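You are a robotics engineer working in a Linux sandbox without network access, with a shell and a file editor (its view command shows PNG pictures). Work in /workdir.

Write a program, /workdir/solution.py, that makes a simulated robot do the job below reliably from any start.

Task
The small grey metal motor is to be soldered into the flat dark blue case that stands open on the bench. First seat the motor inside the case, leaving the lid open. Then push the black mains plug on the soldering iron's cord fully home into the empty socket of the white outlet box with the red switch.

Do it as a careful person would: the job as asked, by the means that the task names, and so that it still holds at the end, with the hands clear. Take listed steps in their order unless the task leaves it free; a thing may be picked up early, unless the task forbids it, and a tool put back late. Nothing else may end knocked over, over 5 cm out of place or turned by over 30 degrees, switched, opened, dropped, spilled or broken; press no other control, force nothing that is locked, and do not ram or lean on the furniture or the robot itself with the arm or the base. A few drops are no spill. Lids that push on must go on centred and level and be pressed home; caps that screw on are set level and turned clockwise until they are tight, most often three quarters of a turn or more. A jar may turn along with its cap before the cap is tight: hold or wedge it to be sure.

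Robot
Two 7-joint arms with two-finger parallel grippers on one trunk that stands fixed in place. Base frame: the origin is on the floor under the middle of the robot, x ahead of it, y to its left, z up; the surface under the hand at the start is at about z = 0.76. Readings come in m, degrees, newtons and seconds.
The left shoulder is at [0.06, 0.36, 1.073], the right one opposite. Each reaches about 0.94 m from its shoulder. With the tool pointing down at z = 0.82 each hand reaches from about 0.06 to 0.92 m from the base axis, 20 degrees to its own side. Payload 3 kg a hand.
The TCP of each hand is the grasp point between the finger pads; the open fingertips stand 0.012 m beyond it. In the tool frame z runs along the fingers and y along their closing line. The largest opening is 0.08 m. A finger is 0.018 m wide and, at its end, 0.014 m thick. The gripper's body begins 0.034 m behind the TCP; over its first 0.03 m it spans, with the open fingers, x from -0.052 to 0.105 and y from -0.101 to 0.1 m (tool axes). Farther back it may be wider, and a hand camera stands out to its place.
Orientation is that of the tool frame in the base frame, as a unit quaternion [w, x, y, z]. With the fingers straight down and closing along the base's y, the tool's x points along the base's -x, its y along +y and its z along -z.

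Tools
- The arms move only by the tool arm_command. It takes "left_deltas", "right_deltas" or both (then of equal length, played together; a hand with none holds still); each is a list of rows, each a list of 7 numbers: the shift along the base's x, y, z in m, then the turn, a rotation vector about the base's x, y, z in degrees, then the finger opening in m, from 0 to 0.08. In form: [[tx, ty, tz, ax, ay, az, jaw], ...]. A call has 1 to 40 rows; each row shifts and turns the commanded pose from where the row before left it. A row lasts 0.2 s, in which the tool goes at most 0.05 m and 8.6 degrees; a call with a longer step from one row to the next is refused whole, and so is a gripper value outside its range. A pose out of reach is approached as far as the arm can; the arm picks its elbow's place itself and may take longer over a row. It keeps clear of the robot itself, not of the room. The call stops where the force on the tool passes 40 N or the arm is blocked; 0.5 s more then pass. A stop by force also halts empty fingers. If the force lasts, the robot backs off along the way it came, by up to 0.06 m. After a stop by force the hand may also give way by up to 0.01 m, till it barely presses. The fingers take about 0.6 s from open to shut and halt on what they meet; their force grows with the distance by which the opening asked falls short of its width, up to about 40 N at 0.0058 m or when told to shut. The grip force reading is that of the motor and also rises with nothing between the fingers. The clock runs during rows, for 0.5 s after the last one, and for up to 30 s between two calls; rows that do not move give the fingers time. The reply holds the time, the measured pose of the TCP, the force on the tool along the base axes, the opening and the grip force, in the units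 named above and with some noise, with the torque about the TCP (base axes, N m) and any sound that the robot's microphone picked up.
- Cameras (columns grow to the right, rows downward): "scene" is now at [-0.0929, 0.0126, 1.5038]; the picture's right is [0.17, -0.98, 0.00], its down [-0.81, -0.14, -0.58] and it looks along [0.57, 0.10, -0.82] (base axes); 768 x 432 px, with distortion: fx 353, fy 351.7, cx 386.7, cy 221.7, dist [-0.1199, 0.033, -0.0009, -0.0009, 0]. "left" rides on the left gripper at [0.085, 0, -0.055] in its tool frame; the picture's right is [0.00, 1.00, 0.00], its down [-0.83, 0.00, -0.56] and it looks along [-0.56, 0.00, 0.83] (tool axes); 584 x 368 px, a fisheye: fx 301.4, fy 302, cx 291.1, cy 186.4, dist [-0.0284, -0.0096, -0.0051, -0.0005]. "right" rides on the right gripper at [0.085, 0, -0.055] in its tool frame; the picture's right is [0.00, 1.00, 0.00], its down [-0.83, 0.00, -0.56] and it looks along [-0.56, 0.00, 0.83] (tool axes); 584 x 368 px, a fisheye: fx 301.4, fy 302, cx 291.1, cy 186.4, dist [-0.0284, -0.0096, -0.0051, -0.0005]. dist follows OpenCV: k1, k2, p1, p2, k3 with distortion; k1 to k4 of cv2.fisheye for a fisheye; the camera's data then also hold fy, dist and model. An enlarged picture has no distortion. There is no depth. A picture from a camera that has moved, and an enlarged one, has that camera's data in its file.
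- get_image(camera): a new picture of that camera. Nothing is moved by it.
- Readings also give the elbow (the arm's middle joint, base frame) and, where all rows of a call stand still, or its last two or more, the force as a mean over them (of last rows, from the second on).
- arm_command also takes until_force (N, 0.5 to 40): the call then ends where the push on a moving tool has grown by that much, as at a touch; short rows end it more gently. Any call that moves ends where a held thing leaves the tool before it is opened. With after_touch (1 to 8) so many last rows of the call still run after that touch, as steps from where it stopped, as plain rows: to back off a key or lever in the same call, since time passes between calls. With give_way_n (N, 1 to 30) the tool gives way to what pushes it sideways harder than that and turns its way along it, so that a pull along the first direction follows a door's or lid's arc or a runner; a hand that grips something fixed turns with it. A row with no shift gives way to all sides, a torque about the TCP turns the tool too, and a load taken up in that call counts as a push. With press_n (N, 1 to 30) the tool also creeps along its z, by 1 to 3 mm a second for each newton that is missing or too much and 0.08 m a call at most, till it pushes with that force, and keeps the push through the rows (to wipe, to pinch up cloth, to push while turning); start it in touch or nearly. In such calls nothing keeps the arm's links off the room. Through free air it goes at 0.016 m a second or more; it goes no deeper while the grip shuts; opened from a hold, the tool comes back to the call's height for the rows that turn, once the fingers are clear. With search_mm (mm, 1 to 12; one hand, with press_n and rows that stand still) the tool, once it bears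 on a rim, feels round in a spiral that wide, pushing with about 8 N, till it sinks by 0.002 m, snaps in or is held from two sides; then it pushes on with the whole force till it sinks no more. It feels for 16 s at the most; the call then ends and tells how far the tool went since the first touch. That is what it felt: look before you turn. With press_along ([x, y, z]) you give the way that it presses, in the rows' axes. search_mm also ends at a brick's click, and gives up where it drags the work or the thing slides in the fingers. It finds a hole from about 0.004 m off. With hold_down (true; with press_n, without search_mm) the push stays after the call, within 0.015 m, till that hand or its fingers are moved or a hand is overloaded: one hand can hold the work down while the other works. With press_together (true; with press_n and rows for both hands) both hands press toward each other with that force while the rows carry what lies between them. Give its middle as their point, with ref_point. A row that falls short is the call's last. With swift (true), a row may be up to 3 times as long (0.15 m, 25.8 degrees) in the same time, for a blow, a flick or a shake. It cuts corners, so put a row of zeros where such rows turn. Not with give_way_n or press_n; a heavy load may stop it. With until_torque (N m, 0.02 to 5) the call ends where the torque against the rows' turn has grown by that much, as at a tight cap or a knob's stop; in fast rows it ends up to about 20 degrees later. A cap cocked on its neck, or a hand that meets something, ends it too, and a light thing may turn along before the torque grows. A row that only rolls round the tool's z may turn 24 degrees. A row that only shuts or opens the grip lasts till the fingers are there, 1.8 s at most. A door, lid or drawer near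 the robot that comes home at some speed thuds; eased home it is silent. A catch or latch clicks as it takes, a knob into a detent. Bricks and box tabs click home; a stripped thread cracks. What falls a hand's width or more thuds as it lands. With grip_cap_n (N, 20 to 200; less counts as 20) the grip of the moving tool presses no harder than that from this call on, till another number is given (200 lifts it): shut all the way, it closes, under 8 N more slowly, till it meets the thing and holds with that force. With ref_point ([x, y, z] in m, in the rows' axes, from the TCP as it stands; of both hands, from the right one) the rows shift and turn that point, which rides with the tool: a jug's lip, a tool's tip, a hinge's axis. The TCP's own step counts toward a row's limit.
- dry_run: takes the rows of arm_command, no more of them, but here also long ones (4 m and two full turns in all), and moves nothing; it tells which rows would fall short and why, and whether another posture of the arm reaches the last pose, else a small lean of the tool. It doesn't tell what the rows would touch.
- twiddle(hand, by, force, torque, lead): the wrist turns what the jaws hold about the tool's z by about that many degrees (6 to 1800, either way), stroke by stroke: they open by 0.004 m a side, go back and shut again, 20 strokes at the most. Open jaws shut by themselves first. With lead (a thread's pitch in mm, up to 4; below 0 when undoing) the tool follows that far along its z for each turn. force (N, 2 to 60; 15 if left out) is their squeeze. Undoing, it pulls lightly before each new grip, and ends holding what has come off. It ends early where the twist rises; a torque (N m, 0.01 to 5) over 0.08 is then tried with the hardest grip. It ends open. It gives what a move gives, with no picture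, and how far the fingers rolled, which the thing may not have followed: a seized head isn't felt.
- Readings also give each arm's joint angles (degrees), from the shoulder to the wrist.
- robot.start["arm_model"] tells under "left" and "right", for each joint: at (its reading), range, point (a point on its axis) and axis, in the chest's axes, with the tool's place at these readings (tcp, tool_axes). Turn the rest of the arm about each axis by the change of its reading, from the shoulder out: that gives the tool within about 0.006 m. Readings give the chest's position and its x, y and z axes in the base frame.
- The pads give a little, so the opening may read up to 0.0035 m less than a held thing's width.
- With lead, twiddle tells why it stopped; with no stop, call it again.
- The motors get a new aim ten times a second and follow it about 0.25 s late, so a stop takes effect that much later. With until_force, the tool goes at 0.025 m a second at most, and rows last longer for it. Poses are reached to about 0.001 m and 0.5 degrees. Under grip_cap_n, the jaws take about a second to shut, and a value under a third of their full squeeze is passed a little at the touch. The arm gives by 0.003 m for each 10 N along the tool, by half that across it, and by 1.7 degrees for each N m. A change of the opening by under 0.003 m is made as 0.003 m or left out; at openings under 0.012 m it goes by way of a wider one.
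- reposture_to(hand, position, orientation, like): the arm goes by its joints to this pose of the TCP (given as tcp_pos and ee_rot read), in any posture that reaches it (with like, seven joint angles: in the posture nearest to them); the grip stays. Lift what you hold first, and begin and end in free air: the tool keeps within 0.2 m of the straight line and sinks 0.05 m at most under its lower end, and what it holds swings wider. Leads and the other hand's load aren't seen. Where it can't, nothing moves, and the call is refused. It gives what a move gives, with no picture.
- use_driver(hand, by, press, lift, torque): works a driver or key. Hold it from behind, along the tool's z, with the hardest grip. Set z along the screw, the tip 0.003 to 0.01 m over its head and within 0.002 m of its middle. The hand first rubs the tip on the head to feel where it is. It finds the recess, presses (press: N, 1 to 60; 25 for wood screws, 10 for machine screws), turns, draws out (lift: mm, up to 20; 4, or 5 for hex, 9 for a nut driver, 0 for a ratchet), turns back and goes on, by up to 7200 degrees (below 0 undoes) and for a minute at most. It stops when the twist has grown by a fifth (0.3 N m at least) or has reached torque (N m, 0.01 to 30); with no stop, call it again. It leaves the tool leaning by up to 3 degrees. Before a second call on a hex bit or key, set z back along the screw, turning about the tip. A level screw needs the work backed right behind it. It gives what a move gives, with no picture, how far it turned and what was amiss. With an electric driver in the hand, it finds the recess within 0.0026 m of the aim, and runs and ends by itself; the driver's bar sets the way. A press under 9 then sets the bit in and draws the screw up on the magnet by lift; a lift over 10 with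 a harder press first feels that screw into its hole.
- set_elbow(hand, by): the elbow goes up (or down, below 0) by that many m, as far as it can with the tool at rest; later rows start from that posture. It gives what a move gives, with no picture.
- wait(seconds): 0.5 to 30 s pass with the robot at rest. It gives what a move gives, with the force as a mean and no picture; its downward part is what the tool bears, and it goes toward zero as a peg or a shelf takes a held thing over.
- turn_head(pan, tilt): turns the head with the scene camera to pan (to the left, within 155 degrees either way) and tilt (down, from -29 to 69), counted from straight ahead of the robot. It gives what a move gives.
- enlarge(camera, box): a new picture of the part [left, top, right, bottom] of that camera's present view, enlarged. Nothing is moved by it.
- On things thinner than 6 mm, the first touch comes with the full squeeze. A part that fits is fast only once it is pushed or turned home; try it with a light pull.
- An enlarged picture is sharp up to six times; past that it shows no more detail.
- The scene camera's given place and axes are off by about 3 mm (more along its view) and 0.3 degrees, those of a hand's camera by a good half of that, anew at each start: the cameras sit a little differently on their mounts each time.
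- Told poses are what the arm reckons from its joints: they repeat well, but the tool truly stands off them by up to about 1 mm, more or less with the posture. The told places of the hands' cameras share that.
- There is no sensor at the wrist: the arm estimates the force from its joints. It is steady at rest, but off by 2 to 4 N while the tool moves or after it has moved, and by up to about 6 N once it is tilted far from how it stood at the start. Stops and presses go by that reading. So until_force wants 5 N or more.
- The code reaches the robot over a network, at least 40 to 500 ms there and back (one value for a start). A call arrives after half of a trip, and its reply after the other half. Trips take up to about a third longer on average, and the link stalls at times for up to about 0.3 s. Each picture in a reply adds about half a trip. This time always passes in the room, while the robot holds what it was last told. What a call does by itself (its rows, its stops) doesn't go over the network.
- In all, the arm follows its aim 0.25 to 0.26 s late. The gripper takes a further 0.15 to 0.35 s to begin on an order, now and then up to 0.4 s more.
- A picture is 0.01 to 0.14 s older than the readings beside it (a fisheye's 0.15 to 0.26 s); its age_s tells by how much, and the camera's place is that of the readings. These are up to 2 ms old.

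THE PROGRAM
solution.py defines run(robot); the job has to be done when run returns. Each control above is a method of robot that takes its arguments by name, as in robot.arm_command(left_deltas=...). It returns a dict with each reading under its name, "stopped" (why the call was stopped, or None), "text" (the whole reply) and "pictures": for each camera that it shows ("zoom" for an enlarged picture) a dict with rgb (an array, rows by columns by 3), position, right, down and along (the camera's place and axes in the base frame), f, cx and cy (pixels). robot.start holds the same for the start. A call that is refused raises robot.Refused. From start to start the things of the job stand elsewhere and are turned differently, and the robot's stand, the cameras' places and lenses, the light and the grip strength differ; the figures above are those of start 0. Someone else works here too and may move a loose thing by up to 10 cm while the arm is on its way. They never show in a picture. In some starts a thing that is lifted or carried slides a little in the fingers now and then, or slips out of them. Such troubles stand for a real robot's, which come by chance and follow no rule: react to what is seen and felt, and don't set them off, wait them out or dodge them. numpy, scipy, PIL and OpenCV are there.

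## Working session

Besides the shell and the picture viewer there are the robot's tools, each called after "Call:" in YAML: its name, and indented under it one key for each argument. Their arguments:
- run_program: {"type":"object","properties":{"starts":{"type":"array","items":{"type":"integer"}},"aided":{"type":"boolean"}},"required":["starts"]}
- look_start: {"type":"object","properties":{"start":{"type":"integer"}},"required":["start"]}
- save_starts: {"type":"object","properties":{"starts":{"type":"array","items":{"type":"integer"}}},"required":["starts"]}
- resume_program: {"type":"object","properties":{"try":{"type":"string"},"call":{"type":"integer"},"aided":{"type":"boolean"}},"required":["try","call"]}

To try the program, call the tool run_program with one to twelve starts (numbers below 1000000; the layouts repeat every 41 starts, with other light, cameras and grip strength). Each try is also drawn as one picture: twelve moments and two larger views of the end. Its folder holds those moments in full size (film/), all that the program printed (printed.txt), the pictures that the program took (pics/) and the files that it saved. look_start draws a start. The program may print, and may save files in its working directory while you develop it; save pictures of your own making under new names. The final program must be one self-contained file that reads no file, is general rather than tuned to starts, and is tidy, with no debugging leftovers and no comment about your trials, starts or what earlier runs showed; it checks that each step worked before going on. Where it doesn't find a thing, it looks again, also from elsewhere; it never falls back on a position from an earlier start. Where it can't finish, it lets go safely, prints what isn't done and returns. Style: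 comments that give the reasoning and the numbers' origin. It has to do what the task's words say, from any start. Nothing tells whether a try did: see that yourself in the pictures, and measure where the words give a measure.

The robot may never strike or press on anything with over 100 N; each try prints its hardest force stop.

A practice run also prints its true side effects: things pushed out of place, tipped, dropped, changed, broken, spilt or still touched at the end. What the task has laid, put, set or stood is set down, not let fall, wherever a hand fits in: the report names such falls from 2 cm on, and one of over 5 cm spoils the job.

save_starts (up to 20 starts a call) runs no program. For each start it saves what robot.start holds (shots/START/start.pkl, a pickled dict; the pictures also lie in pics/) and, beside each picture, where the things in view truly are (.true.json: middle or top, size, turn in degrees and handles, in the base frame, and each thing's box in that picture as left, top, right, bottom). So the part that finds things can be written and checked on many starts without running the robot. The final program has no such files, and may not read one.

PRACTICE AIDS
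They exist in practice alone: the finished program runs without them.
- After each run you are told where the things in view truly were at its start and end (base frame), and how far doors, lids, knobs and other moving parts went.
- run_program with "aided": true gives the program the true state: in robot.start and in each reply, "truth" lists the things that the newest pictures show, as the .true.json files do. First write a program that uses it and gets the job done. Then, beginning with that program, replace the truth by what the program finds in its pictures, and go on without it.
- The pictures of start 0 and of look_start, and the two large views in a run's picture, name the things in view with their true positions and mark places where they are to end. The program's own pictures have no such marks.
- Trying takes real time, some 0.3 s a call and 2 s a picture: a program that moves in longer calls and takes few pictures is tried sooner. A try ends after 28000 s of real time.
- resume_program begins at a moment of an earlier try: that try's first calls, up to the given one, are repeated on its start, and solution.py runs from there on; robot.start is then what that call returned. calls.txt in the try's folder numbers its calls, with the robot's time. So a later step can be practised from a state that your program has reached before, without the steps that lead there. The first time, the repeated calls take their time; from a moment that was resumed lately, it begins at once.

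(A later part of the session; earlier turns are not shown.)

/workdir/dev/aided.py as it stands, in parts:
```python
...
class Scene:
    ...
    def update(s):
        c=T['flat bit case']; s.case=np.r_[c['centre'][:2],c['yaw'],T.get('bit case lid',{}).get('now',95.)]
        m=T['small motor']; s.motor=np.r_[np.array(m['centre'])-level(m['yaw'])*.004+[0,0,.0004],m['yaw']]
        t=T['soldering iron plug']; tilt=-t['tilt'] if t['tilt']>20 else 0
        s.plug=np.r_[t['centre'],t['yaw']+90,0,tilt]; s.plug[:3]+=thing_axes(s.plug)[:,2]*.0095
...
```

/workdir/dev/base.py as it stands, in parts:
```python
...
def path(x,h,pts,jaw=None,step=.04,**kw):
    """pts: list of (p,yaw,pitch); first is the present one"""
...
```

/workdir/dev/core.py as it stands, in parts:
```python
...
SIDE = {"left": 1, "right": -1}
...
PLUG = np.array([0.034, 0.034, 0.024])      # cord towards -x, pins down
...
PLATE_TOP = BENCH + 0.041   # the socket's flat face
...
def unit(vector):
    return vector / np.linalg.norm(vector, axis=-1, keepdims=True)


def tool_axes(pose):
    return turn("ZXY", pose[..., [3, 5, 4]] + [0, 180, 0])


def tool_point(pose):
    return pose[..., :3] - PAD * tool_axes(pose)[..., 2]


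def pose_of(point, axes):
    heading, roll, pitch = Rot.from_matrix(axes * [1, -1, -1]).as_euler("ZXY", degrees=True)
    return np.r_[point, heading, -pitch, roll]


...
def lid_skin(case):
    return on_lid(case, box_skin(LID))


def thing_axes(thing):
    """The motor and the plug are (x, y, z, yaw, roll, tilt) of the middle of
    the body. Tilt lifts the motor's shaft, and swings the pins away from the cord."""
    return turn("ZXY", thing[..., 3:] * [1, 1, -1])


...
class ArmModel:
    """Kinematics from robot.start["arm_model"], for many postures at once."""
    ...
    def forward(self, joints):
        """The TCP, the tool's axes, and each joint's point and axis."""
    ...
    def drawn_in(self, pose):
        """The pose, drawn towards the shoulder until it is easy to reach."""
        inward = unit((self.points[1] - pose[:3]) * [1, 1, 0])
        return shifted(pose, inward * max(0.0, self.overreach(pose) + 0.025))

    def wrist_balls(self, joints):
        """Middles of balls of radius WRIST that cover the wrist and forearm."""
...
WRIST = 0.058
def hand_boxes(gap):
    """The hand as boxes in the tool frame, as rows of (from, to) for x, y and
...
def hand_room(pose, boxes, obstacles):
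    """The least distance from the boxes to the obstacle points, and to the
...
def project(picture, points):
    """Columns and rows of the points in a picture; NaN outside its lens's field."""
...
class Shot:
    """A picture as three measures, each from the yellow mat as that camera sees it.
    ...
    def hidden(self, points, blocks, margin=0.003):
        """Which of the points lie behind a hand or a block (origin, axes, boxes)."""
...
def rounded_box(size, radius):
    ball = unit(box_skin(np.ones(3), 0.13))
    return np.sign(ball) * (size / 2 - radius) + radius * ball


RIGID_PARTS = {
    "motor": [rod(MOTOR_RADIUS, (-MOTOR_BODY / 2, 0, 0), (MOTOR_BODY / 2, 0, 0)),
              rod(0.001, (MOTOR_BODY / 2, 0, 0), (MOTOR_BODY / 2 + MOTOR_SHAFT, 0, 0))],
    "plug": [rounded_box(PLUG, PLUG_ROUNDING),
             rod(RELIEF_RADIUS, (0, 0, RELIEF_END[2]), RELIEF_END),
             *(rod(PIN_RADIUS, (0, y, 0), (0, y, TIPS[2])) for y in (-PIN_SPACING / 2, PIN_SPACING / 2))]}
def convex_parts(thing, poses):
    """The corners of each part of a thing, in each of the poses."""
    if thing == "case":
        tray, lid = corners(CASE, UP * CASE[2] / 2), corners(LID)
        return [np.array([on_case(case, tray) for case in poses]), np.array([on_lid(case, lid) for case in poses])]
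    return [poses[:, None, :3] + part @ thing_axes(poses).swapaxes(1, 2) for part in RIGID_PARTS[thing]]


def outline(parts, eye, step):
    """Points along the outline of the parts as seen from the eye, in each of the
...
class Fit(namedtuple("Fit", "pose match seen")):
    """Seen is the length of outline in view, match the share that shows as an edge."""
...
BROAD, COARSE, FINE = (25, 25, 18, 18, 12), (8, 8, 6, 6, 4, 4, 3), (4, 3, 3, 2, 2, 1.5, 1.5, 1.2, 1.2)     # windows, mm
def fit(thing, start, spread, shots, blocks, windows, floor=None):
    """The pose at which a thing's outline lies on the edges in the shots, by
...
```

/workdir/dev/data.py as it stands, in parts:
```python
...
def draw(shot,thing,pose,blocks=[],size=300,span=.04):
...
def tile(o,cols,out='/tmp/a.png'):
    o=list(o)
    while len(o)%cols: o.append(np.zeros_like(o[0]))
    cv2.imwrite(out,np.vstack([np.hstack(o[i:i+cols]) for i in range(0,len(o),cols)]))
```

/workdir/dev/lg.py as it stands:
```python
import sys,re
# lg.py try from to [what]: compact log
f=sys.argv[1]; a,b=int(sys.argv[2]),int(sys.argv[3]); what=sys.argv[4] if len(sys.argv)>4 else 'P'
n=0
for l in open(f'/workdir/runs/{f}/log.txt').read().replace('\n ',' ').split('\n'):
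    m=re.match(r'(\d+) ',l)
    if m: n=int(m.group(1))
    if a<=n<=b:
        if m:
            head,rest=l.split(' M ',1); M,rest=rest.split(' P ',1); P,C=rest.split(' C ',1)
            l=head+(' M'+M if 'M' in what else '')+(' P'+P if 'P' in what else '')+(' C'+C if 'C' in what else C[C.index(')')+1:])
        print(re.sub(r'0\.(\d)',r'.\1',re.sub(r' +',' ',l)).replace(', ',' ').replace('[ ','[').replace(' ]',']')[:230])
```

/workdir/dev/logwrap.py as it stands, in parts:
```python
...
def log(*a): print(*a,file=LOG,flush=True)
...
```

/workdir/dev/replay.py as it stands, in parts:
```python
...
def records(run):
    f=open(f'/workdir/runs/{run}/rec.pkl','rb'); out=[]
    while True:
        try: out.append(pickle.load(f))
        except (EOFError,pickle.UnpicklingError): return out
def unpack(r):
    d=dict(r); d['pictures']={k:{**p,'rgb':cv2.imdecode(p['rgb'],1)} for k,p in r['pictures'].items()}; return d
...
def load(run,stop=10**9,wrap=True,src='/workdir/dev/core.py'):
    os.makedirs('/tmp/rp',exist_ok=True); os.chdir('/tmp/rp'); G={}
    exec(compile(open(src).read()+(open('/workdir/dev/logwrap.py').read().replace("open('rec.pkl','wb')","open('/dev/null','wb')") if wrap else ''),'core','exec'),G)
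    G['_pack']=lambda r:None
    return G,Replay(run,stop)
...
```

```bash
cd /workdir && grep -nE '^(#|!!|cpu|   )' runs/019_start4/log.txt | grep -vE 'check|best_fit|survey ended|   push ' | cut -c1-190
```

```text
3:# find_socket [-1.3, -2.3, 0.0] yaw 0.4 0.3s
9:# survey missing None socket [-3.5, -1.5, 0.0] yaw 0.1 | M [-0.9, -2.3, -1.3] yaw 0.1 tilt -0/0 | P [-0.3, -2.5, -1.2] yaw 0.4 tilt 0,-1/2 | clutter 5321 cord 2744 8.0s
11:# choose none 1.3s
12:# choose left 1.56 0.04 [87.  0.] [-46.   0.] 0.89 aside None 1.1s
17:# choose left 1.69 0.04 [87.  0.] [134.  15.] 0.89 aside None 0.6s
25:!! 70 arm_command ['stopped in row 6 (left hand): the held thing left the tool; the commanded pose is now the measured one']
26:# seat_motor [] SETBACK stopped in row 6 (left hand): the held thing left the tool; the commanded pose is now the measured one
35:# survey missing None socket [-3.5, -1.5, 0.0] yaw 0.1 | M [-1.6, -1.7, -1.8] yaw 0.1 tilt -1/147 | P [-0.4, -2.5, -1.0] yaw 0.4 tilt 0,-1/2 | clutter 5149 cord 2748 5.9s
37:# choose none 1.0s
38:# choose left 2.50 0.046 [76.  0.] [-46.   0.] 0.89 aside None 1.6s
43:# choose left 2.44 0.04 [166.  15.] [134.  15.] 0.89 aside None 0.8s
47:# choose left 2.40 0.03 [166.  15.] [134.  15.] 0.89 aside None 0.8s
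64:# seat_motor ended 6.8s
70:# survey missing None socket [-3.5, -1.5, 0.0] yaw 0.1 | M [1.0, -2.3, 0.0] yaw -1.8 tilt 2/171 | P [-0.4, -2.5, -1.1] yaw 0.4 tilt 0,-1/2 | clutter 5127 cord 2743 5.3s
72:# choose left 2.09 0.05 [-16. -21.] [ 0. 31.] 0.89 aside None 0.9s
77:# choose left 2.02 0.05 [-16. -22.] [ 0. 31.] 0.89 aside None 1.0s
89:# plug_at_hand [-1.0, 1.2, -3.3] yaw 0.7 tilt 0,51/51 match 0.76 seen 0.262 0.7s
90:# held_plug tips [16.2, -1.6, 29.4] pitch -20.1 socket [-0.8, 1.1, -1.4] yaw 0.1 0.8s
100:# plug_at_hand [-1.6, 1.0, -3.3] yaw 0.4 tilt -0,31/31 match 0.82 seen 0.186 0.7s
101:# held_plug tips [1.6, -1.4, 33.3] pitch 1.7 socket [-0.7, 1.2, -1.3] yaw 0.1 0.8s
109:# plug_at_hand [-1.3, 0.9, -3.1] yaw 0.3 tilt -0,11/11 match 0.89 seen 0.146 0.7s
110:# held_plug tips [-13.3, -1.4, 32.1] pitch 23.5 socket [-0.4, 1.4, -2.0] yaw 0.1 0.8s
120:# plug_at_hand [-3.3, 1.5, -3.4] yaw -0.0 tilt -0,-14/4 match 0.96 seen 0.102 0.7s
121:# held_plug tips [-27.5, -1.5, 22.9] pitch 50.0 socket [-0.6, 1.4, -1.1] yaw 0.1 0.8s
125:   enter 0.0 0.003
154:   pushed 0.0
156:# plug_at_hand [-0.7, 1.0, -4.8] yaw -0.2 tilt -0,-2/2 match 0.88 seen 0.150 0.3s
157:# plug_depth 8.3 true 5.0 0.3s
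176:   pushed 1.0
179:# plug_in ended 6.0s
185:# survey missing None socket [-0.6, 1.4, -1.1] yaw 0.1 | M [4.5, 9.2, 0.1] yaw 77.1 tilt -1/171 | P [-1.0, -1.6, -1.6] yaw 0.4 tilt -0,1/0 | clutter 5299 cord 2784 5.3s
187:# choose right 0.34 0.0 False [-226.    0.] 0.91 aside None 0.0s
192:# open_lid ended 0.1s
200:# survey missing None socket [-0.6, 1.4, -1.1] yaw 0.1 | M [1.4, -2.8, 0.2] yaw -1.0 tilt 3/171 | P [-1.0, -1.7, -1.7] yaw 0.4 tilt -0,1/0 | clutter 5334 cord 2832 5.2s
202:cpu 48
```

```bash
cd /workdir && cat > dev/stats.py <<'EOF'
import sys,re,glob,numpy as np
rows={}
for f in sorted(sum([glob.glob(f'/workdir/runs/{a}*/log.txt') for a in sys.argv[1:]],[])):
    s=f.split('/')[-2]
    for l in open(f):
        m=re.match(r'# best_fit (\w+) at \[(.*?)\] match (\S+) seen (\S+) n(\d) err \[(.*?)\]',l)
        if m:
            e=np.array(eval(m[6])); z=eval(m[2])
            k=m[1]+(' true' if np.linalg.norm(e[:2])<14 else ' FALSE')
            if k=='motor true' and z[2]>.7725: k='motor in case'
            rows.setdefault(k,[]).append((float(m[3]),float(m[4]),s,z))
        m=re.match(r'#  check (\w+) match (\S+) seen (\S+) shift (\S+) known-err \[(.*?)\]',l)
        if m and float(m[3])>(.15 if m[1]=='case' else .04):
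            e=np.array(eval(m[5])); k='check '+m[1]+(' still' if np.linalg.norm(e[:2])<14 else ' MOVED')
            rows.setdefault(k,[]).append((float(m[2]),float(m[4]),s,None))
for k in sorted(rows):
    v=sorted(rows[k],key=lambda r:r[0]); a=np.array([r[:2] for r in v])
    ext=v[-3:] if 'FALSE' in k or 'MOVED' in k else v[:3]
    print(f"{k:20s} n{len(v):3d} match {np.percentile(a[:,0],[0,10,50,90,100]).round(2)} 2nd {np.percentile(a[:,1],[0,50,100]).round(2)}",[(r[0],r[2][4:],r[3]) if r[3] else (r[0],r[2][4:]) for r in ext])
EOF
python3 dev/stats.py 018 019; grep -h -E "held_plug|enter" runs/019_start[023567]/log.txt | cut -c1-120; grep -h "^cpu" runs/019*/log.txt | xargs
```

```text
case true            n 38 match [0.67 0.73 0.76 0.92 0.92] 2nd [1.29 1.67 1.87] [(0.67, 'start1', (0.606, 0.088, 198.144)), (0.71, 'start1', (0.606, 0.088, 198.198)), (0.71, 'start1', (0.606, 0.088, 198.216))]
check case still     n 38 match [0.46 0.56 0.73 0.95 0.99] 2nd [0.3 2.9 5.4] [(0.46, 'start7'), (0.55, 'start0'), (0.56, 'start1')]
check motor MOVED    n  3 match [0.03 0.04 0.08 0.12 0.13] 2nd [2.5 3.5 5.2] [(0.03, 'start1'), (0.08, 'start6'), (0.13, 'start0')]
check motor still    n 28 match [0.68 0.82 0.9  0.98 0.99] 2nd [1.3 2.1 5.8] [(0.68, 'start5'), (0.81, 'start5'), (0.81, 'start7')]
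check plug still     n 30 match [0.59 0.83 0.96 0.98 0.99] 2nd [0.5  2.25 5.2 ] [(0.59, 'start7'), (0.7, 'start1'), (0.83, 'start2')]
motor FALSE          n  6 match [0.08 0.1  0.16 0.5  0.52] 2nd [0.19 0.21 0.3 ] [(0.2, 'start9', (0.723, 0.083, 0.776)), (0.49, 'start9', (0.85, 0.305, 0.771)), (0.52, 'start6', (0.843, 0.258, 0.771))]
motor in case        n 24 match [0.41 0.58 0.6  0.87 0.9 ] 2nd [0.1  0.21 0.31] [(0.41, 'start4', (0.68, -0.033, 0.775)), (0.54, 'start1', (0.603, 0.089, 0.776)), (0.58, 'start1', (0.603, 0.089, 0.776))]
motor true           n 31 match [0.71 0.75 0.9  0.95 0.96] 2nd [0.2  0.31 0.61] [(0.71, 'start1', (0.278, 0.131, 0.77)), (0.73, 'start7', (0.534, 0.268, 0.771)), (0.74, 'start5', (0.563, 0.204, 0.771))]
plug FALSE           n  6 match [0.34 0.35 0.43 0.46 0.47] 2nd [0.22 0.35 0.42] [(0.46, 'start9', (0.898, 0.218, 0.774)), (0.46, 'start9', (0.933, 0.332, 0.786)), (0.47, 'start1', (0.885, 0.223, 0.779))]
plug true            n 53 match [0.65 0.73 0.84 0.95 0.96] 2nd [0.28 0.49 0.66] [(0.65, 'start9', (0.497, -0.187, 0.791)), (0.66, 'start1', (0.695, 0.154, 0.79)), (0.69, 'start1', (0.695, 0.154, 0.79))]
# held_plug tips [-9.7, -0.7, 32.8] pitch 31.4 socket [-2.3, -1.0, 0.0] yaw -0.0 0.8s
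   enter 0.0 0.0011
   enter 0.0015 0.0066
# held_plug tips [-10.7, -1.6, 36.4] pitch 29.3 socket [0.5, 1.2, -3.3] yaw 0.1 0.8s
   enter 0.0 0.0073
# held_plug tips [-10.1, -0.6, 33.3] pitch 31.4 socket [-0.2, 0.3, 1.0] yaw -0.0 0.8s
   enter 0.0 0.0076
# held_plug tips [-5.5, -0.2, 37.4] pitch 20.8 socket [-1.0, -0.6, -3.0] yaw 0.1 0.8s
# held_plug tips [-16.0, 0.3, 35.0] pitch 34.5 socket [-1.3, -0.5, -2.5] yaw 0.0 0.8s
   enter 0.0 0.0067
# held_plug tips [16.7, 0.0, 31.2] pitch -15.3 socket [0.5, 0.7, -0.8] yaw -0.2 0.8s
# held_plug tips [2.8, -0.4, 35.4] pitch 4.8 socket [0.9, 0.6, -1.2] yaw -0.2 0.8s
# held_plug tips [-13.0, 0.0, 32.8] pitch 27.6 socket [0.8, 0.7, -1.2] yaw -0.1 0.9s
# held_plug tips [-22.9, -0.4, 28.5] pitch 41.8 socket [0.9, 0.8, -1.3] yaw -0.2 0.8s
   enter 0.0 0.0078
# held_plug tips [18.8, -1.6, 27.3] pitch -20.5 socket [1.3, 1.9, 3.4] yaw -0.2 0.9s
# held_plug tips [7.0, -2.2, 31.9] pitch -3.6 socket [1.5, 1.9, 3.2] yaw -0.2 0.8s
# held_plug tips [-6.5, -2.1, 31.1] pitch 15.9 socket [1.4, 1.8, 3.5] yaw -0.2 0.8s
# held_plug tips [-17.0, -2.1, 27.2] pitch 31.9 socket [1.4, 1.9, 3.2] yaw -0.3 0.8s
# held_plug tips [-21.0, -2.1, 24.9] pitch 37.8 socket [1.2, 2.0, 3.7] yaw -0.2 0.8s
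   enter 0.0 0.0077
cpu 37 cpu 27 cpu 29 cpu 48 cpu 29 cpu 38 cpu 38 cpu 152
```

```bash
cd /workdir && python3 dev/lg.py 019_start4 195 262 P | grep -v '^#' | awk 'NR<=22 || NR%6==0' | cut -c1-170
cat > dev/v_hand.py <<'EOF'
import sys; sys.path.insert(0,'/workdir/dev')
from replay import *
import data as D
G,R=load(sys.argv[1]); out=[]
f0=G['fit']; last={}
def f(thing,start,spread,shots,blocks,*a,**k):
    r=f0(thing,start,spread,shots,blocks,*a,**k); last.update(shots=shots,blocks=blocks); return r
G['fit']=f
for n in ('outline','convex_parts','project'): setattr(D,n,G[n])
p0=G['Scene'].plug_at_hand
def p(s,*a):
    r=p0(s,*a)
    for sh in last['shots']: out.append(D.draw(sh,'plug',r[0],last['blocks'],size=300,span=.045))
    return r
G['Scene'].plug_at_hand=p
try: G['run'](R)
except End as e: print(e)
D.tile(out[-int(sys.argv[2]):],4)
EOF
python3 dev/v_hand.py 019_start4 8
```

```text
199 223.4 l [.8161 .0408 .8441] [.1 32.9 -0.] [.7 1.4 -1.5] .034 P([.826 .041 .839] -9.0 31) 95.0 
200 224.4 l [.8164 .0396 .8448] [.1 31.1 -.1] [-.2 .9 -.8] .034 P([.826 .04 .839] -9.0 30) 95.0 
201 226.2 l [.8171 .0394 .8183] [.2 31.1 -.1] [.6 .3 -.7] .034 P([.827 .039 .813] -9.0 30) 95.0 
202 23.2 l [.8349 .0387 .8235] [0. 3.4 .5] [-6.8 -.3 1.] .034 P([.838 .039 .814] -9.0 7) 95.0 
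203 231.4 l [.8298 .0402 .8238] [0. 3.9 .5] [1.6 .8 -1.] .034 P([.833 .04 .814] -9.0 7) 95.0 
204 232.9 l [.8298 .0401 .8237] [.2 31. .6] [1.6 .8 -.9] .034 P([.833 .04 .814] -9.0 7) 95.0 
205 234.5 l [.8165 .0406 .8447] [-0. 34.8 -.1] [1.3 .8 -1.8] .034 P([.821 .041 .835] -9.0 11) 95.0 
211 239.1 l [.8165 .0407 .8443] [-0. 34.7 -.1] [1.3 .8 -1.8] .034 P([.821 .041 .835] -9.0 11) 95.0 
212 24.2 l [.8292 .0404 .8446] [.1 32.5 -0.] [.9 .7 -.4] .034 P([.833 .041 .835] -9.0 9) 95.0 
213 241.9 l [.8297 .0384 .8239] [-0. 32. -.1] [-.4 1.3 -.9] .034 P([.833 .038 .814] -9.0 8) 95.0 
214 243.2 l [.8303 .0407 .8247] [0. 31.4 0.] [1. 0. -.9] .034 P([.834 .041 .815] -9.0 8) 95.0 
215 244.4 l [.8297 .04 .8243] [0. 32. 0.] [.8 1.3 -1.2] .034 P([.833 .04 .815] -9.0 8) 95.0 
216 247.3 l [.8432 .0392 .825] [.4 32. 0.] [-5.2 1.6 .2] .034 P([.842 .039 .814] -9.0 7) 95.0 
217 248.5 l [.8369 .04 .8247] [.6 32.3 .1] [.5 .2 -.5] .034 P([.836 .04 .814] -89.0 7) 95.0 
218 25.0 l [.8369 .04 .8244] [.5 32.3 -0.] [.4 .1 -.5] .034 P([.836 .04 .814] -89.0 7) 95.0 
219 251.6 l [.8164 .0411 .8444] [-0. 35.6 -.1] [1.3 .8 -1.5] .034 P([.816 .041 .834] -9.0 4) 95.0 
225 258.0 l [.8838 .0404 .8394] [0. 5.2 .1] [.8 1.2 -1.8] .034 P([.886 .041 .829] -9.0 11) 82.1 
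226 259.1 l [.8848 .0397 .8395] [0. 5.2 .1] [1. 2. -1.4] .034 P([.887 .04 .829] -9.0 11) 82.1 
227 261.8 l [.8852 .0387 .8326] [.3 5.3 0.] [1.3 1.2 -.3] .034 P([.888 .039 .822] -9.0 11) 78.0 stopped in row 7 (left hand): the force enter .0 .003 push [.3 -.8 1.1] [-
228 263.4 l [.8846 .0395 .8325] [.3 5.1 0.] [.9 2. 6.3] .034 P([.887 .04 .822] -9.0 11) 78.0 push [-.1 0. 7.7] [-.12 -.11 -.04]
229 264.9 l [.8847 .0392 .8325] [.3 5.4 0.] [.2 2.7 13.4] .034 P([.887 .039 .822] -9.0 11) 78.0 push [-.8 .7 14.8] [.13 -.12 -.02]
230 266.5 l [.8844 .0392 .8324] [.3 5.9 0.] [-2.3 5.2 21.3] .034 P([.887 .039 .822] -9.0 12) 78.0 push [-3.3 3.2 22.7] [-.04 -.05 -.09]
232 269.5 l [.8837 .0393 .8323] [.2 51.6 -.1] [-1. 6.3 28.5] .034 P([.887 .039 .822] -9.0 13) 78.0 push [-2. 4.3 29.9] [.28 -.08 .05]
238 278.9 l [.8824 .0387 .8313] [.2 52.5 -.2] [-3.1 4.9 32.2] .034 P([.886 .039 .822] -9.0 16) 78.0 push [-4.1 2.9 33.6] [.23 -.12 .34]
248 291.4 l [.8813 .0421 .8261] [.1 44.9 -0.] [2.2 1. -.9] .04 P([.884 .04 .818] -9.0 2) 78.0 
254 30.4 l [.8818 .04 .8175] [.1 44.4 .3] [.2 2.3 15.4] .034 P([.885 .04 .809] -9.0 1) 77.4 push [-.8 .3 16.8] [.22 .03 .09]
261 315.6 l [.604 .252 1.0499] [90. .1 -.1] [.8 -.2 -.7] .08 P([.885 .04 .804] -9.0 0) 75.3 
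Setback: stopped in row 6 (left hand): the held thing left the tool; the commanded pose is now the measured one
pushed 0.822 False; pushed 0.804 True; Done.
```

View /tmp/a.png

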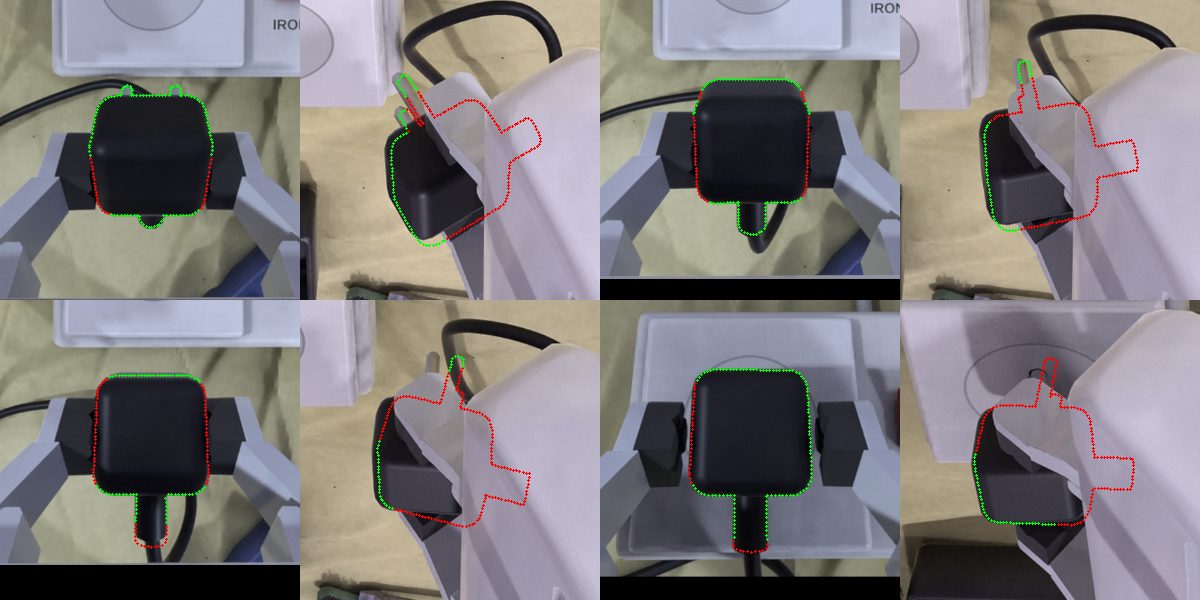

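```bash
cd /workdir && cat > dev/t_view.py <<'EOF'
exec(open('/workdir/dev/core.py').read())
class S(Shot):
    def __init__(s,eye,hands): s.eye=eye; s.hands=hands
for pitch in (32,48):
    pose=np.r_[.817,.04,.846,0,pitch,0]; plug=np.r_[pose[:3]+[.008,0,-.003],0,0,0]
    hands=[(tool_point(pose),tool_axes(pose),hand_boxes(.034))]
    print('pitch',pitch)
    for el in (10,15,20,25,32,40):
        row=[]
        for az in (-20,0,15,30,45):
            eye=plug[:3]+.35*np.array([np.cos(np.radians(el))*np.sin(np.radians(az)),-np.cos(np.radians(el))*np.cos(np.radians(az)),np.sin(np.radians(el))])
            poses=np.array([plug,plug+[0,0,0,0,0,1]]); pts,n=outline(convex_parts('plug',poses),eye,.001); ok=~S(eye,hands).hidden(pts[0],[])
            J=np.c_[((pts[1]-pts[0])*n).sum(1)*1e3,n][ok]; info=1/np.sqrt(np.linalg.inv(J.T@J+np.diag([1e-6,1e-2,1e-2,1e-2]))[0,0])
            row.append(f'{ok.sum():3d}mm/{info:.1f}')
        print(el,*row)
EOF
python3 dev/t_view.py; python3 - <<'EOF'
import pickle,glob
import numpy as np
# tall clutter relative to the socket
seen={}
for f in glob.glob('/workdir/shots/*/pics/*.true.json')+glob.glob('/workdir/shots/*/*.true.json'):
    import json
    T=json.load(open(f)); T=T if isinstance(T,list) else T.get('things',T)
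    s=[t for t in T if t['name']=='socket']
    if not s: continue
    for t in T:
        if 'size' in t and 'centre' in t: seen[t['name']]=(np.round(np.array(t['centre'])-np.r_[s[0]['centre'][:2],0],2).tolist(),round(t['centre'][2]+t['size'][2]/2,2))
print({k:v for k,v in seen.items() if v[1]>.81})
EOF
```

```text
pitch 32
10 128mm/2.4 101mm/1.9 141mm/1.7 148mm/1.6 159mm/1.5
15  83mm/1.8  97mm/1.5 135mm/1.7 147mm/1.7 154mm/1.5
20  19mm/0.2  91mm/1.5 129mm/1.7 136mm/1.6 147mm/1.5
25   0mm/0.0  85mm/1.6 123mm/1.7 129mm/1.6 130mm/1.4
32   0mm/0.0  70mm/1.5  96mm/1.6 109mm/1.5 128mm/1.8
40   0mm/0.0  62mm/1.2  81mm/1.3 107mm/1.7 114mm/1.6
pitch 48
10  96mm/1.5  98mm/1.5 141mm/1.7 147mm/1.6 158mm/1.5
15  62mm/1.1 100mm/1.5 139mm/1.7 145mm/1.6 152mm/1.4
20  21mm/0.7  99mm/1.6 133mm/1.7 137mm/1.6 146mm/1.4
25  12mm/0.1  97mm/1.6 127mm/1.7 133mm/1.6 130mm/1.4
32  44mm/0.3  77mm/1.6 104mm/1.6 116mm/1.7 132mm/1.7
40  48mm/0.3  73mm/1.2  95mm/1.7 113mm/1.8 121mm/1.7
{'blue bottle cap': ([-0.14, -0.34, 0.87], 0.88), 'alcohol bottle': ([-0.14, -0.34, 0.82], 0.88)}
```

```bash
cd /workdir && cat > dev/t_view2.py <<'EOF'
exec(open('/workdir/dev/core.py').read())
import pickle,glob
st=pickle.load(open('/workdir/shots/1/start.pkl','rb')); ch=np.array(st['chest position'])
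M={h:ArmModel(st['arm_model'][h],ch) for h in SIDE}
cam=np.array([.085,0,-.055]); R,Dn,A=np.array([0,1,0.]),np.array([-.83,0,-.56]),np.array([-.56,0,.83])
def ev(h,sock,dy,z,head,pitch,roll,dx=.12):
    side=SIDE[h]; w=np.r_[sock[0]-.068,sock[1],.846]; plug=w+[.008,0,-.003]
    p=M[h].drawn_in(np.r_[w[0]+dx,w[1]+dy*side,z,head*side,pitch,roll*side]); ax=tool_axes(p); eye=tool_point(p)+ax@cam
    v=eye-plug; az=np.degrees(np.arctan2(v[0],abs(v[1]))); el=np.degrees(np.arcsin(v[2]/np.linalg.norm(v))); l=ax.T@-v
    return p,az,el,np.degrees(np.arctan2(l@R,l@A)),np.degrees(np.arctan2(l@Dn,l@A)),np.linalg.norm(v),ax[:,2]
for head,pitch,roll in [(90,0,0),(60,0,0),(45,0,0),(90,0,20),(90,0,-20),(70,0,20),(70,0,-20),(60,0,-25),(60,-10,-25),(70,-10,-30),(50,0,-30),(50,-15,-35),(70,-15,-40)]:
    print(head,pitch,roll,end=' | ')
    for h,s in (('right',(.885,.04)),('right',(.935,.04)),('left',(.935,-.01))):
        p,az,el,u,v,d,f=ev(h,s,.26,.99,head,pitch,roll); print(f'x{p[0]:.2f} az{az:3.0f} el{el:3.0f} u{u:3.0f} v{v:3.0f}',end=' | ')
    print(f.round(2))
EOF
python3 dev/t_view2.py
```

```text
90 0 0 | x0.82 az -1 el 30 u -1 v 26 | x0.82 az -8 el 29 u -8 v 27 | x0.82 az -8 el 29 u  8 v 27 | [ 0. -0. -1.]
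60 0 0 | x0.82 az  6 el 30 u-22 v 24 | x0.82 az -2 el 30 u-29 v 22 | x0.82 az -1 el 30 u 28 v 22 | [ 0. -0. -1.]
45 0 0 | x0.82 az  9 el 31 u-32 v 19 | x0.82 az  1 el 31 u-38 v 16 | x0.82 az  2 el 31 u 37 v 16 | [ 0. -0. -1.]
90 0 20 | x0.74 az-10 el 28 u-20 v 32 | x0.74 az-16 el 27 u-27 v 34 | x0.75 az-16 el 27 u 27 v 34 | [-0.34  0.   -0.94]
90 0 -20 | x0.89 az  7 el 30 u 18 v 30 | x0.89 az -1 el 29 u 10 v 28 | x0.89 az -0 el 30 u-11 v 28 | [ 0.34 -0.   -0.94]
70 0 20 | x0.74 az -5 el 29 u-36 v 34 | x0.74 az-13 el 28 u-43 v 35 | x0.75 az-12 el 29 u 43 v 35 | [-0.32  0.12 -0.94]
70 0 -20 | x0.89 az 12 el 29 u  3 v 26 | x0.89 az  4 el 29 u -4 v 23 | x0.89 az  5 el 29 u  3 v 23 | [ 0.32 -0.12 -0.94]
60 0 -25 | x0.90 az 15 el 29 u  0 v 24 | x0.90 az  7 el 29 u -6 v 20 | x0.90 az  8 el 29 u  6 v 20 | [ 0.37 -0.21 -0.91]
60 -10 -25 | x0.89 az 14 el 27 u -2 v 15 | x0.89 az  7 el 27 u -8 v 12 | x0.89 az  7 el 27 u  7 v 12 | [ 0.27 -0.36 -0.89]
70 -10 -30 | x0.91 az 15 el 26 u  9 v 21 | x0.91 az  7 el 26 u  3 v 17 | x0.91 az  8 el 27 u -4 v 17 | [ 0.4  -0.33 -0.85]
50 0 -30 | x0.91 az 18 el 28 u -3 v 21 | x0.91 az 10 el 29 u -8 v 16 | x0.91 az 11 el 29 u  8 v 16 | [ 0.38 -0.32 -0.87]
50 -15 -35 | x0.89 az 17 el 25 u -2 v  8 | x0.89 az  9 el 26 u -7 v  3 | x0.89 az 10 el 26 u  7 v  3 | [ 0.26 -0.55 -0.79]
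70 -15 -40 | x0.93 az 18 el 25 u 15 v 20 | x0.93 az 10 el 25 u  9 v 16 | x0.93 az 10 el 25 u -9 v 16 | [ 0.49 -0.46 -0.74]
```

```bash
cd /workdir && mkdir -p dev/cores dev/ds && cp dev/core.py dev/cores/019.py && cp dev/core.py dev/cores/018.py && cat > dev/harvest.py <<'EOF'
import sys,glob; sys.path.insert(0,'/workdir/dev')
from replay import *
for run in sys.argv[1:]:
  for d in sorted(glob.glob(f'/workdir/runs/{run}*')):
    name=d.split('/')[-1]; G,R=load(name,src=f'/workdir/dev/cores/{name[:3]}.py'); out=[]; last={}
    i0=G['Shot'].__init__
    def init(s,*a,i0=i0): i0(s,*a); s.args=a
    G['Shot'].__init__=init
    f0=G['fit']
    def f(thing,start,spread,shots,blocks,*a,f0=f0,**k): last.update(shots=shots,blocks=blocks); return f0(thing,start,spread,shots,blocks,*a,**k)
    G['fit']=f
    h0=G['Scene'].held_plug; p0=G['Scene'].plug_at_hand
    def p(s,hand,starts,p0=p0):
        r=p0(s,hand,starts); out.append(dict(shots=[x.args for x in last['shots']],blocks=last['blocks'],starts=starts,T=dict(G['T']),pose=s.rig.pose(hand),socket=s.socket,kind='depth')); return r
    def h(s,hand,h0=h0):
        r=h0(s,hand); out[-1].update(socket=s.socket,kind='held'); return r
    G['Scene'].plug_at_hand=p; G['Scene'].held_plug=h
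    try: G['run'](R)
    except End as e: print(e)
    pickle.dump(out,open(f'/workdir/dev/ds/hand_{name}.pkl','wb'))
EOF
(python3 dev/harvest.py 018 019_start0 019_start2 019_start3 >/dev/null &  python3 dev/harvest.py 019_start4 019_start5 019_start6 019_start7 > /dev/null; wait)
cat > dev/t_hand.py <<'EOF'
import sys,glob,pickle
exec(open('/workdir/dev/core.py').read())
D=[(f[-11:-4],d) for f in sorted(glob.glob('/workdir/dev/ds/hand_*'+sys.argv[1]+'*.pkl')) for d in pickle.load(open(f,'rb'))]
for n,d in D: d['S']=[Shot(*a) for a in d['shots']]; d['S'][0].looseness,d['S'][1].looseness=.0001,.004
def ev(verbose=False):
    E=[]
    for n,d in D:
        t=d['T']['soldering iron plug']; spread=np.array([0.008, 0.003, 0.008, 2, 2, 15])
        if t['tilt']>15: continue
        r=max((fit('plug',s,spread,d['S'],d['blocks'],COARSE+FINE) for s in d['starts'] if abs(s[5])<31),key=Fit.worth); p=r.pose
        se=d['socket'][:3]-np.r_[d['T']['socket']['centre'][:2],PLATE_TOP]
        e=(p[:3]-thing_axes(p)[:,2]*.0095-t['centre']-se)*1e3; E.append(np.r_[e,abs(p[5])-t['tilt']])
        if verbose: print(n,d['kind'],E[-1].round(1),round(r.match,2),round(r.seen,3))
    E=np.array(E); print('median',np.median(E,0).round(1),'sd',E.std(0).round(1))
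for shrink,rr in ((0,.006),(.0004,.006),(.0006,.0057)):
    RIGID_PARTS['plug'][0]=rounded_box(PLUG-shrink,rr); ev(shrink==.0004)
EOF
python3 dev/t_hand.py start
```

```text
median [-0.5 -0.  -1.6 -0.3] sd [1.3 0.6 0.8 2.8]
_start1 held [ 0.1  0.1 -0.7 -0.4] 0.92 0.164
_start1 held [ 0.   0.5 -0.4  0. ] 0.97 0.138
_start0 held [ 4.   2.1  0.3 -0.4] 0.87 0.218
_start2 held [ 0.   0.  -0.3  0.3] 0.96 0.184
_start3 held [-0.5 -0.  -0.4  0.2] 0.96 0.188
_start4 held [-0.4 -0.4  0.2  0. ] 0.9 0.144
_start4 held [-2.3  0.2 -1.2 10.6] 0.96 0.104
_start4 depth [-0.1 -0.4 -2.   0.1] 0.9 0.15
_start5 held [-0.1 -0.1  0.3  0.2] 0.88 0.196
_start5 held [-0.3  0.1  0.6 -0.2] 0.89 0.18
_start6 held [ 0.5 -0.5  0.2 -0.2] 0.79 0.172
_start6 held [-0.6 -0.6  0.2 -0.7] 0.83 0.152
_start7 held [-0.5  0.  -0.2 -0.3] 0.92 0.132
_start7 held [ 0.6  0.2 -1.  -1. ] 0.93 0.114
median [-0.1  0.  -0.2 -0.1] sd [1.3 0.6 0.7 2.8]
median [-0.   0.  -0.1 -0.1] sd [1.3 0.6 0.7 2.8]
```

```bash
cd /workdir && python3 - <<'EOF'
import sys; sys.path.insert(0,'dev')
from replay import *
R=records('019_start0'); idx=[i for i,(c,k,r) in enumerate(R) if c=='get_image']
pics=[(i,c,k) for i,(c,k,r) in enumerate(R) if c in('get_image','enlarge')]
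j=[n for n,(i,c,k) in enumerate(pics) if c=='get_image' and k['camera']=='scene'][-1]
o=[cv2.resize(list(unpack(R[i][2])['pictures'].values())[0]['rgb'][...,::-1],(400,300)) for i,c,k in pics[j-5:j]]
o.append(o[0]*0); cv2.imwrite('/tmp/a.png',np.vstack([np.hstack(o[:3]),np.hstack(o[3:])]))
EOF
```

```text
(no output)
```

View /tmp/a.png

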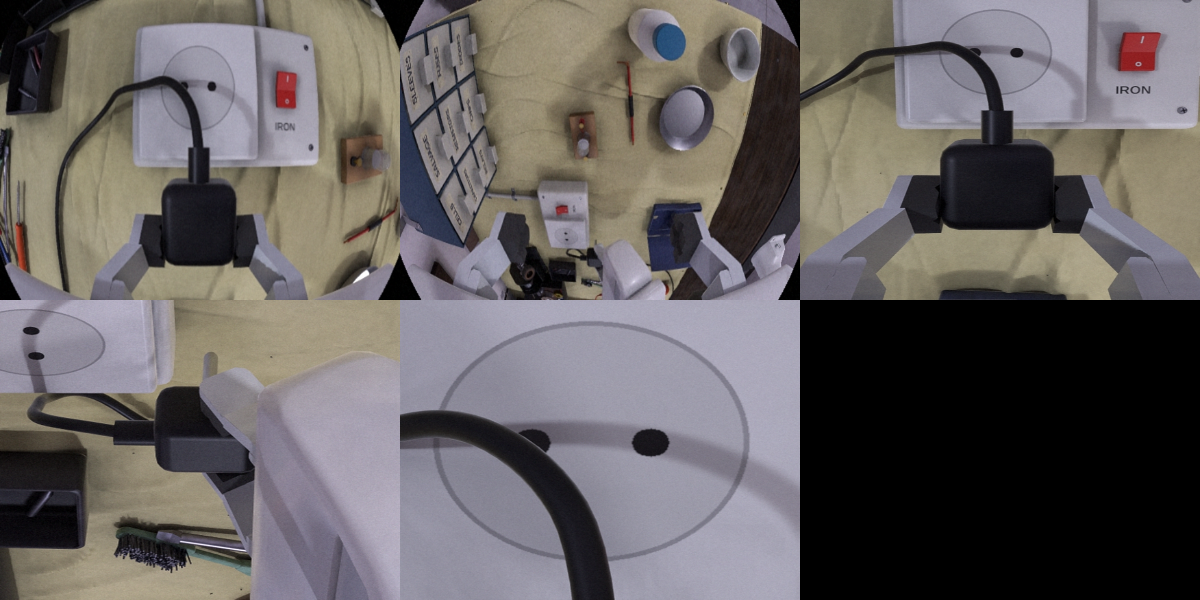

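```bash
cd /workdir && cat > dev/t_arm.py <<'EOF'
import sys; sys.path.insert(0,'/workdir/dev')
from replay import *
exec(open('/workdir/dev/core.py').read())
R=records(sys.argv[1]); st=R[0][2]; M={h:ArmModel(st['arm_model'][h],np.array(st['chest position'])) for h in SIDE}; T={}
h=sys.argv[4]
for i,(c,k,r) in enumerate(R):
    for t in r.get('truth') or []: T[t['name']]=t
    if int(sys.argv[2])<=i<=int(sys.argv[3]) and c=='arm_command' and (i<230 or i%6==0):
        case=np.r_[T['flat bit case']['centre'][:2],T['flat bit case']['yaw'],T['bit case lid']['now']]
        q=np.array([r[h+'_joint angles']]); b=M[h].wrist_balls(q)[0]; L=lid_skin(case)
        d=np.linalg.norm(b[:,None]-L,axis=2); j=d.min(1).argmin(); tcp,tool,pts,ax=M[h].forward(q)
        pose=pose_of(tcp[0],tool[0]); near=L[d[j].argmin()]-pts[0,5]; back=unit(pts[0,3]-pts[0,5])
        print(i,case[3],'room',round(d.min()-WRIST,3),'ball',j,'hand',round(hand_room(pose,hand_boxes(.034),L),3),'lid pt (across,back,third)',np.round([near@ax[0,5],near@back,near@np.cross(ax[0,5],back)],3),q[0].round())
EOF
python3 dev/t_arm.py 019_start4 218 262 left; ls runs/019_start4/film
```

```text
218 95.0 room 0.062 ball 0 hand 0.03 lid pt (across,back,third) [-0.064 -0.079 -0.063] [  36.   63.  -18.   70.   -1.   20. -147.]
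219 95.0 room 0.064 ball 6 hand 0.03 lid pt (across,back,third) [-0.065 -0.113 -0.049] [  40.   57.  -21.   81.   -3.   13. -145.]
225 82.1 room 0.048 ball 0 hand 0.03 lid pt (across,back,third) [-0.09  -0.055  0.003] [  40.   74.  -32.   60.   -4.    7. -135.]
226 82.1 room 0.048 ball 0 hand 0.03 lid pt (across,back,third) [-0.09  -0.054 -0.   ] [  39.   74.  -32.   60.   -4.    7. -135.]
227 78.0 room 0.048 ball 0 hand 0.03 lid pt (across,back,third) [-0.089 -0.055  0.009] [  39.   75.  -32.   58.   -4.    7. -134.]
228 78.0 room 0.048 ball 0 hand 0.03 lid pt (across,back,third) [-0.088 -0.056  0.009] [  39.   75.  -32.   59.   -4.    7. -134.]
229 78.0 room 0.047 ball 0 hand 0.03 lid pt (across,back,third) [-0.088 -0.056  0.01 ] [  39.   75.  -32.   59.   -4.    7. -134.]
234 78.0 room 0.047 ball 0 hand 0.03 lid pt (across,back,third) [-0.088 -0.055  0.013] [  39.   75.  -32.   59.   -5.    6. -133.]
240 78.0 room 0.04 ball 6 hand 0.03 lid pt (across,back,third) [-0.085 -0.056  0.027] [  41.   76.  -35.   60.   -4.    4. -130.]
252 78.0 room 0.048 ball 0 hand 0.03 lid pt (across,back,third) [-0.088 -0.057 -0.006] [  35.   74.  -24.   57.   -6.   12. -138.]
258 75.3 room 0.045 ball 0 hand 0.03 lid pt (across,back,third) [-0.085 -0.056  0.001] [  35.   75.  -25.   55.   -7.   13. -137.]
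00_0s.png
01_20s.png
02_43s.png
03_69s.png
04_85s.png
05_109s.png
06_136s.png
07_165s.png
08_209s.png
09_262s.png
10_319s.png
11_368s.png
```

```bash
cd /workdir && python3 - <<'EOF'
import sys; sys.path.insert(0,'dev')
from replay import *
R=records('019_start4')
p=[unpack(r)['pictures'] for i,(c,k,r) in enumerate(R) if c=='get_image' and 240<i<252]
a=cv2.imread('runs/019_start4/film/09_262s.png'); print(a.shape)
b=list(p[1].values())[0]['rgb'][...,::-1]
cv2.imwrite('/tmp/a.png',np.hstack([cv2.resize(a[:300,200:600],(600,450)),cv2.resize(b,(714,450))]))
EOF
```

```text
(400, 640, 3)
```

View /tmp/a.png

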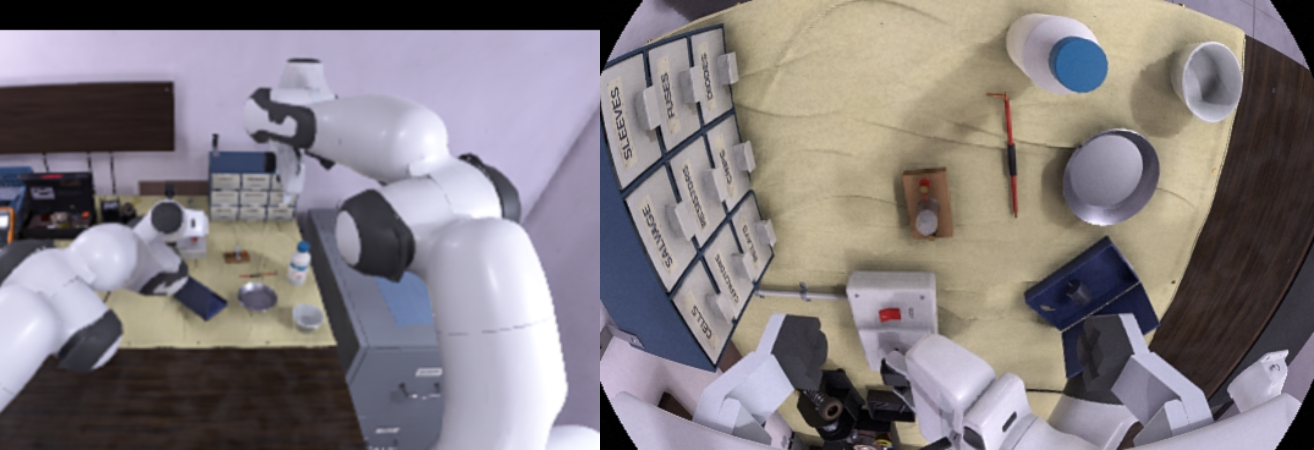

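```bash
cd /workdir && cat > dev/v_arm.py <<'EOF'
import sys; sys.path.insert(0,'/workdir/dev')
from replay import *
exec(open('/workdir/dev/core.py').read())
o=[]
for run,n in (('019_start4',0),('019_start4',-1),('019_start3',0),('019_start6',0)):
    R=records(run); st=R[0][2]; M={h:ArmModel(st['arm_model'][h],np.array(st['chest position'])) for h in SIDE}; now=st; L=[]
    for i,(c,k,r) in enumerate(R):
        if 'left_tcp_pos' in r: now=r
        if 'scene' in r['pictures']: L.append((now,r))
    now,r=L[n]; p=unpack(r)['pictures']['scene']; im=p['rgb'][...,::-1].copy()
    for h in SIDE:
        q=np.array([now[h+'_joint angles']])
        if n==0 and run[-1]=='4': print(h,M[h].axes[5].round(2),q)
        for b in M[h].wrist_balls(q)[0]:
            ax=np.linalg.svd([b-p['position']])[2][1:]; t=np.linspace(0,6.28,60)[:,None]
            for u,v in project(p,b+WRIST*(np.cos(t)*ax[0]+np.sin(t)*ax[1])).T:
                if np.isfinite(u): cv2.circle(im,(int(u),int(v)),1,(0,200,0),-1)
    o.append(im)
cv2.imwrite('/tmp/a.png',np.vstack([np.hstack(o[:2]),np.hstack(o[2:])]))
EOF
python3 dev/v_arm.py
```

```text
left [0.28 0.96 0.  ] [[ 11.1 -10.8   5.9 130.9   1.3  59.8  16.3]]
right [-0.32  0.95  0.  ] [[ 1.41e+01 -1.10e+00  4.30e+00  1.13e+02  1.00e-01  6.80e+01  1.84e+01]]
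```

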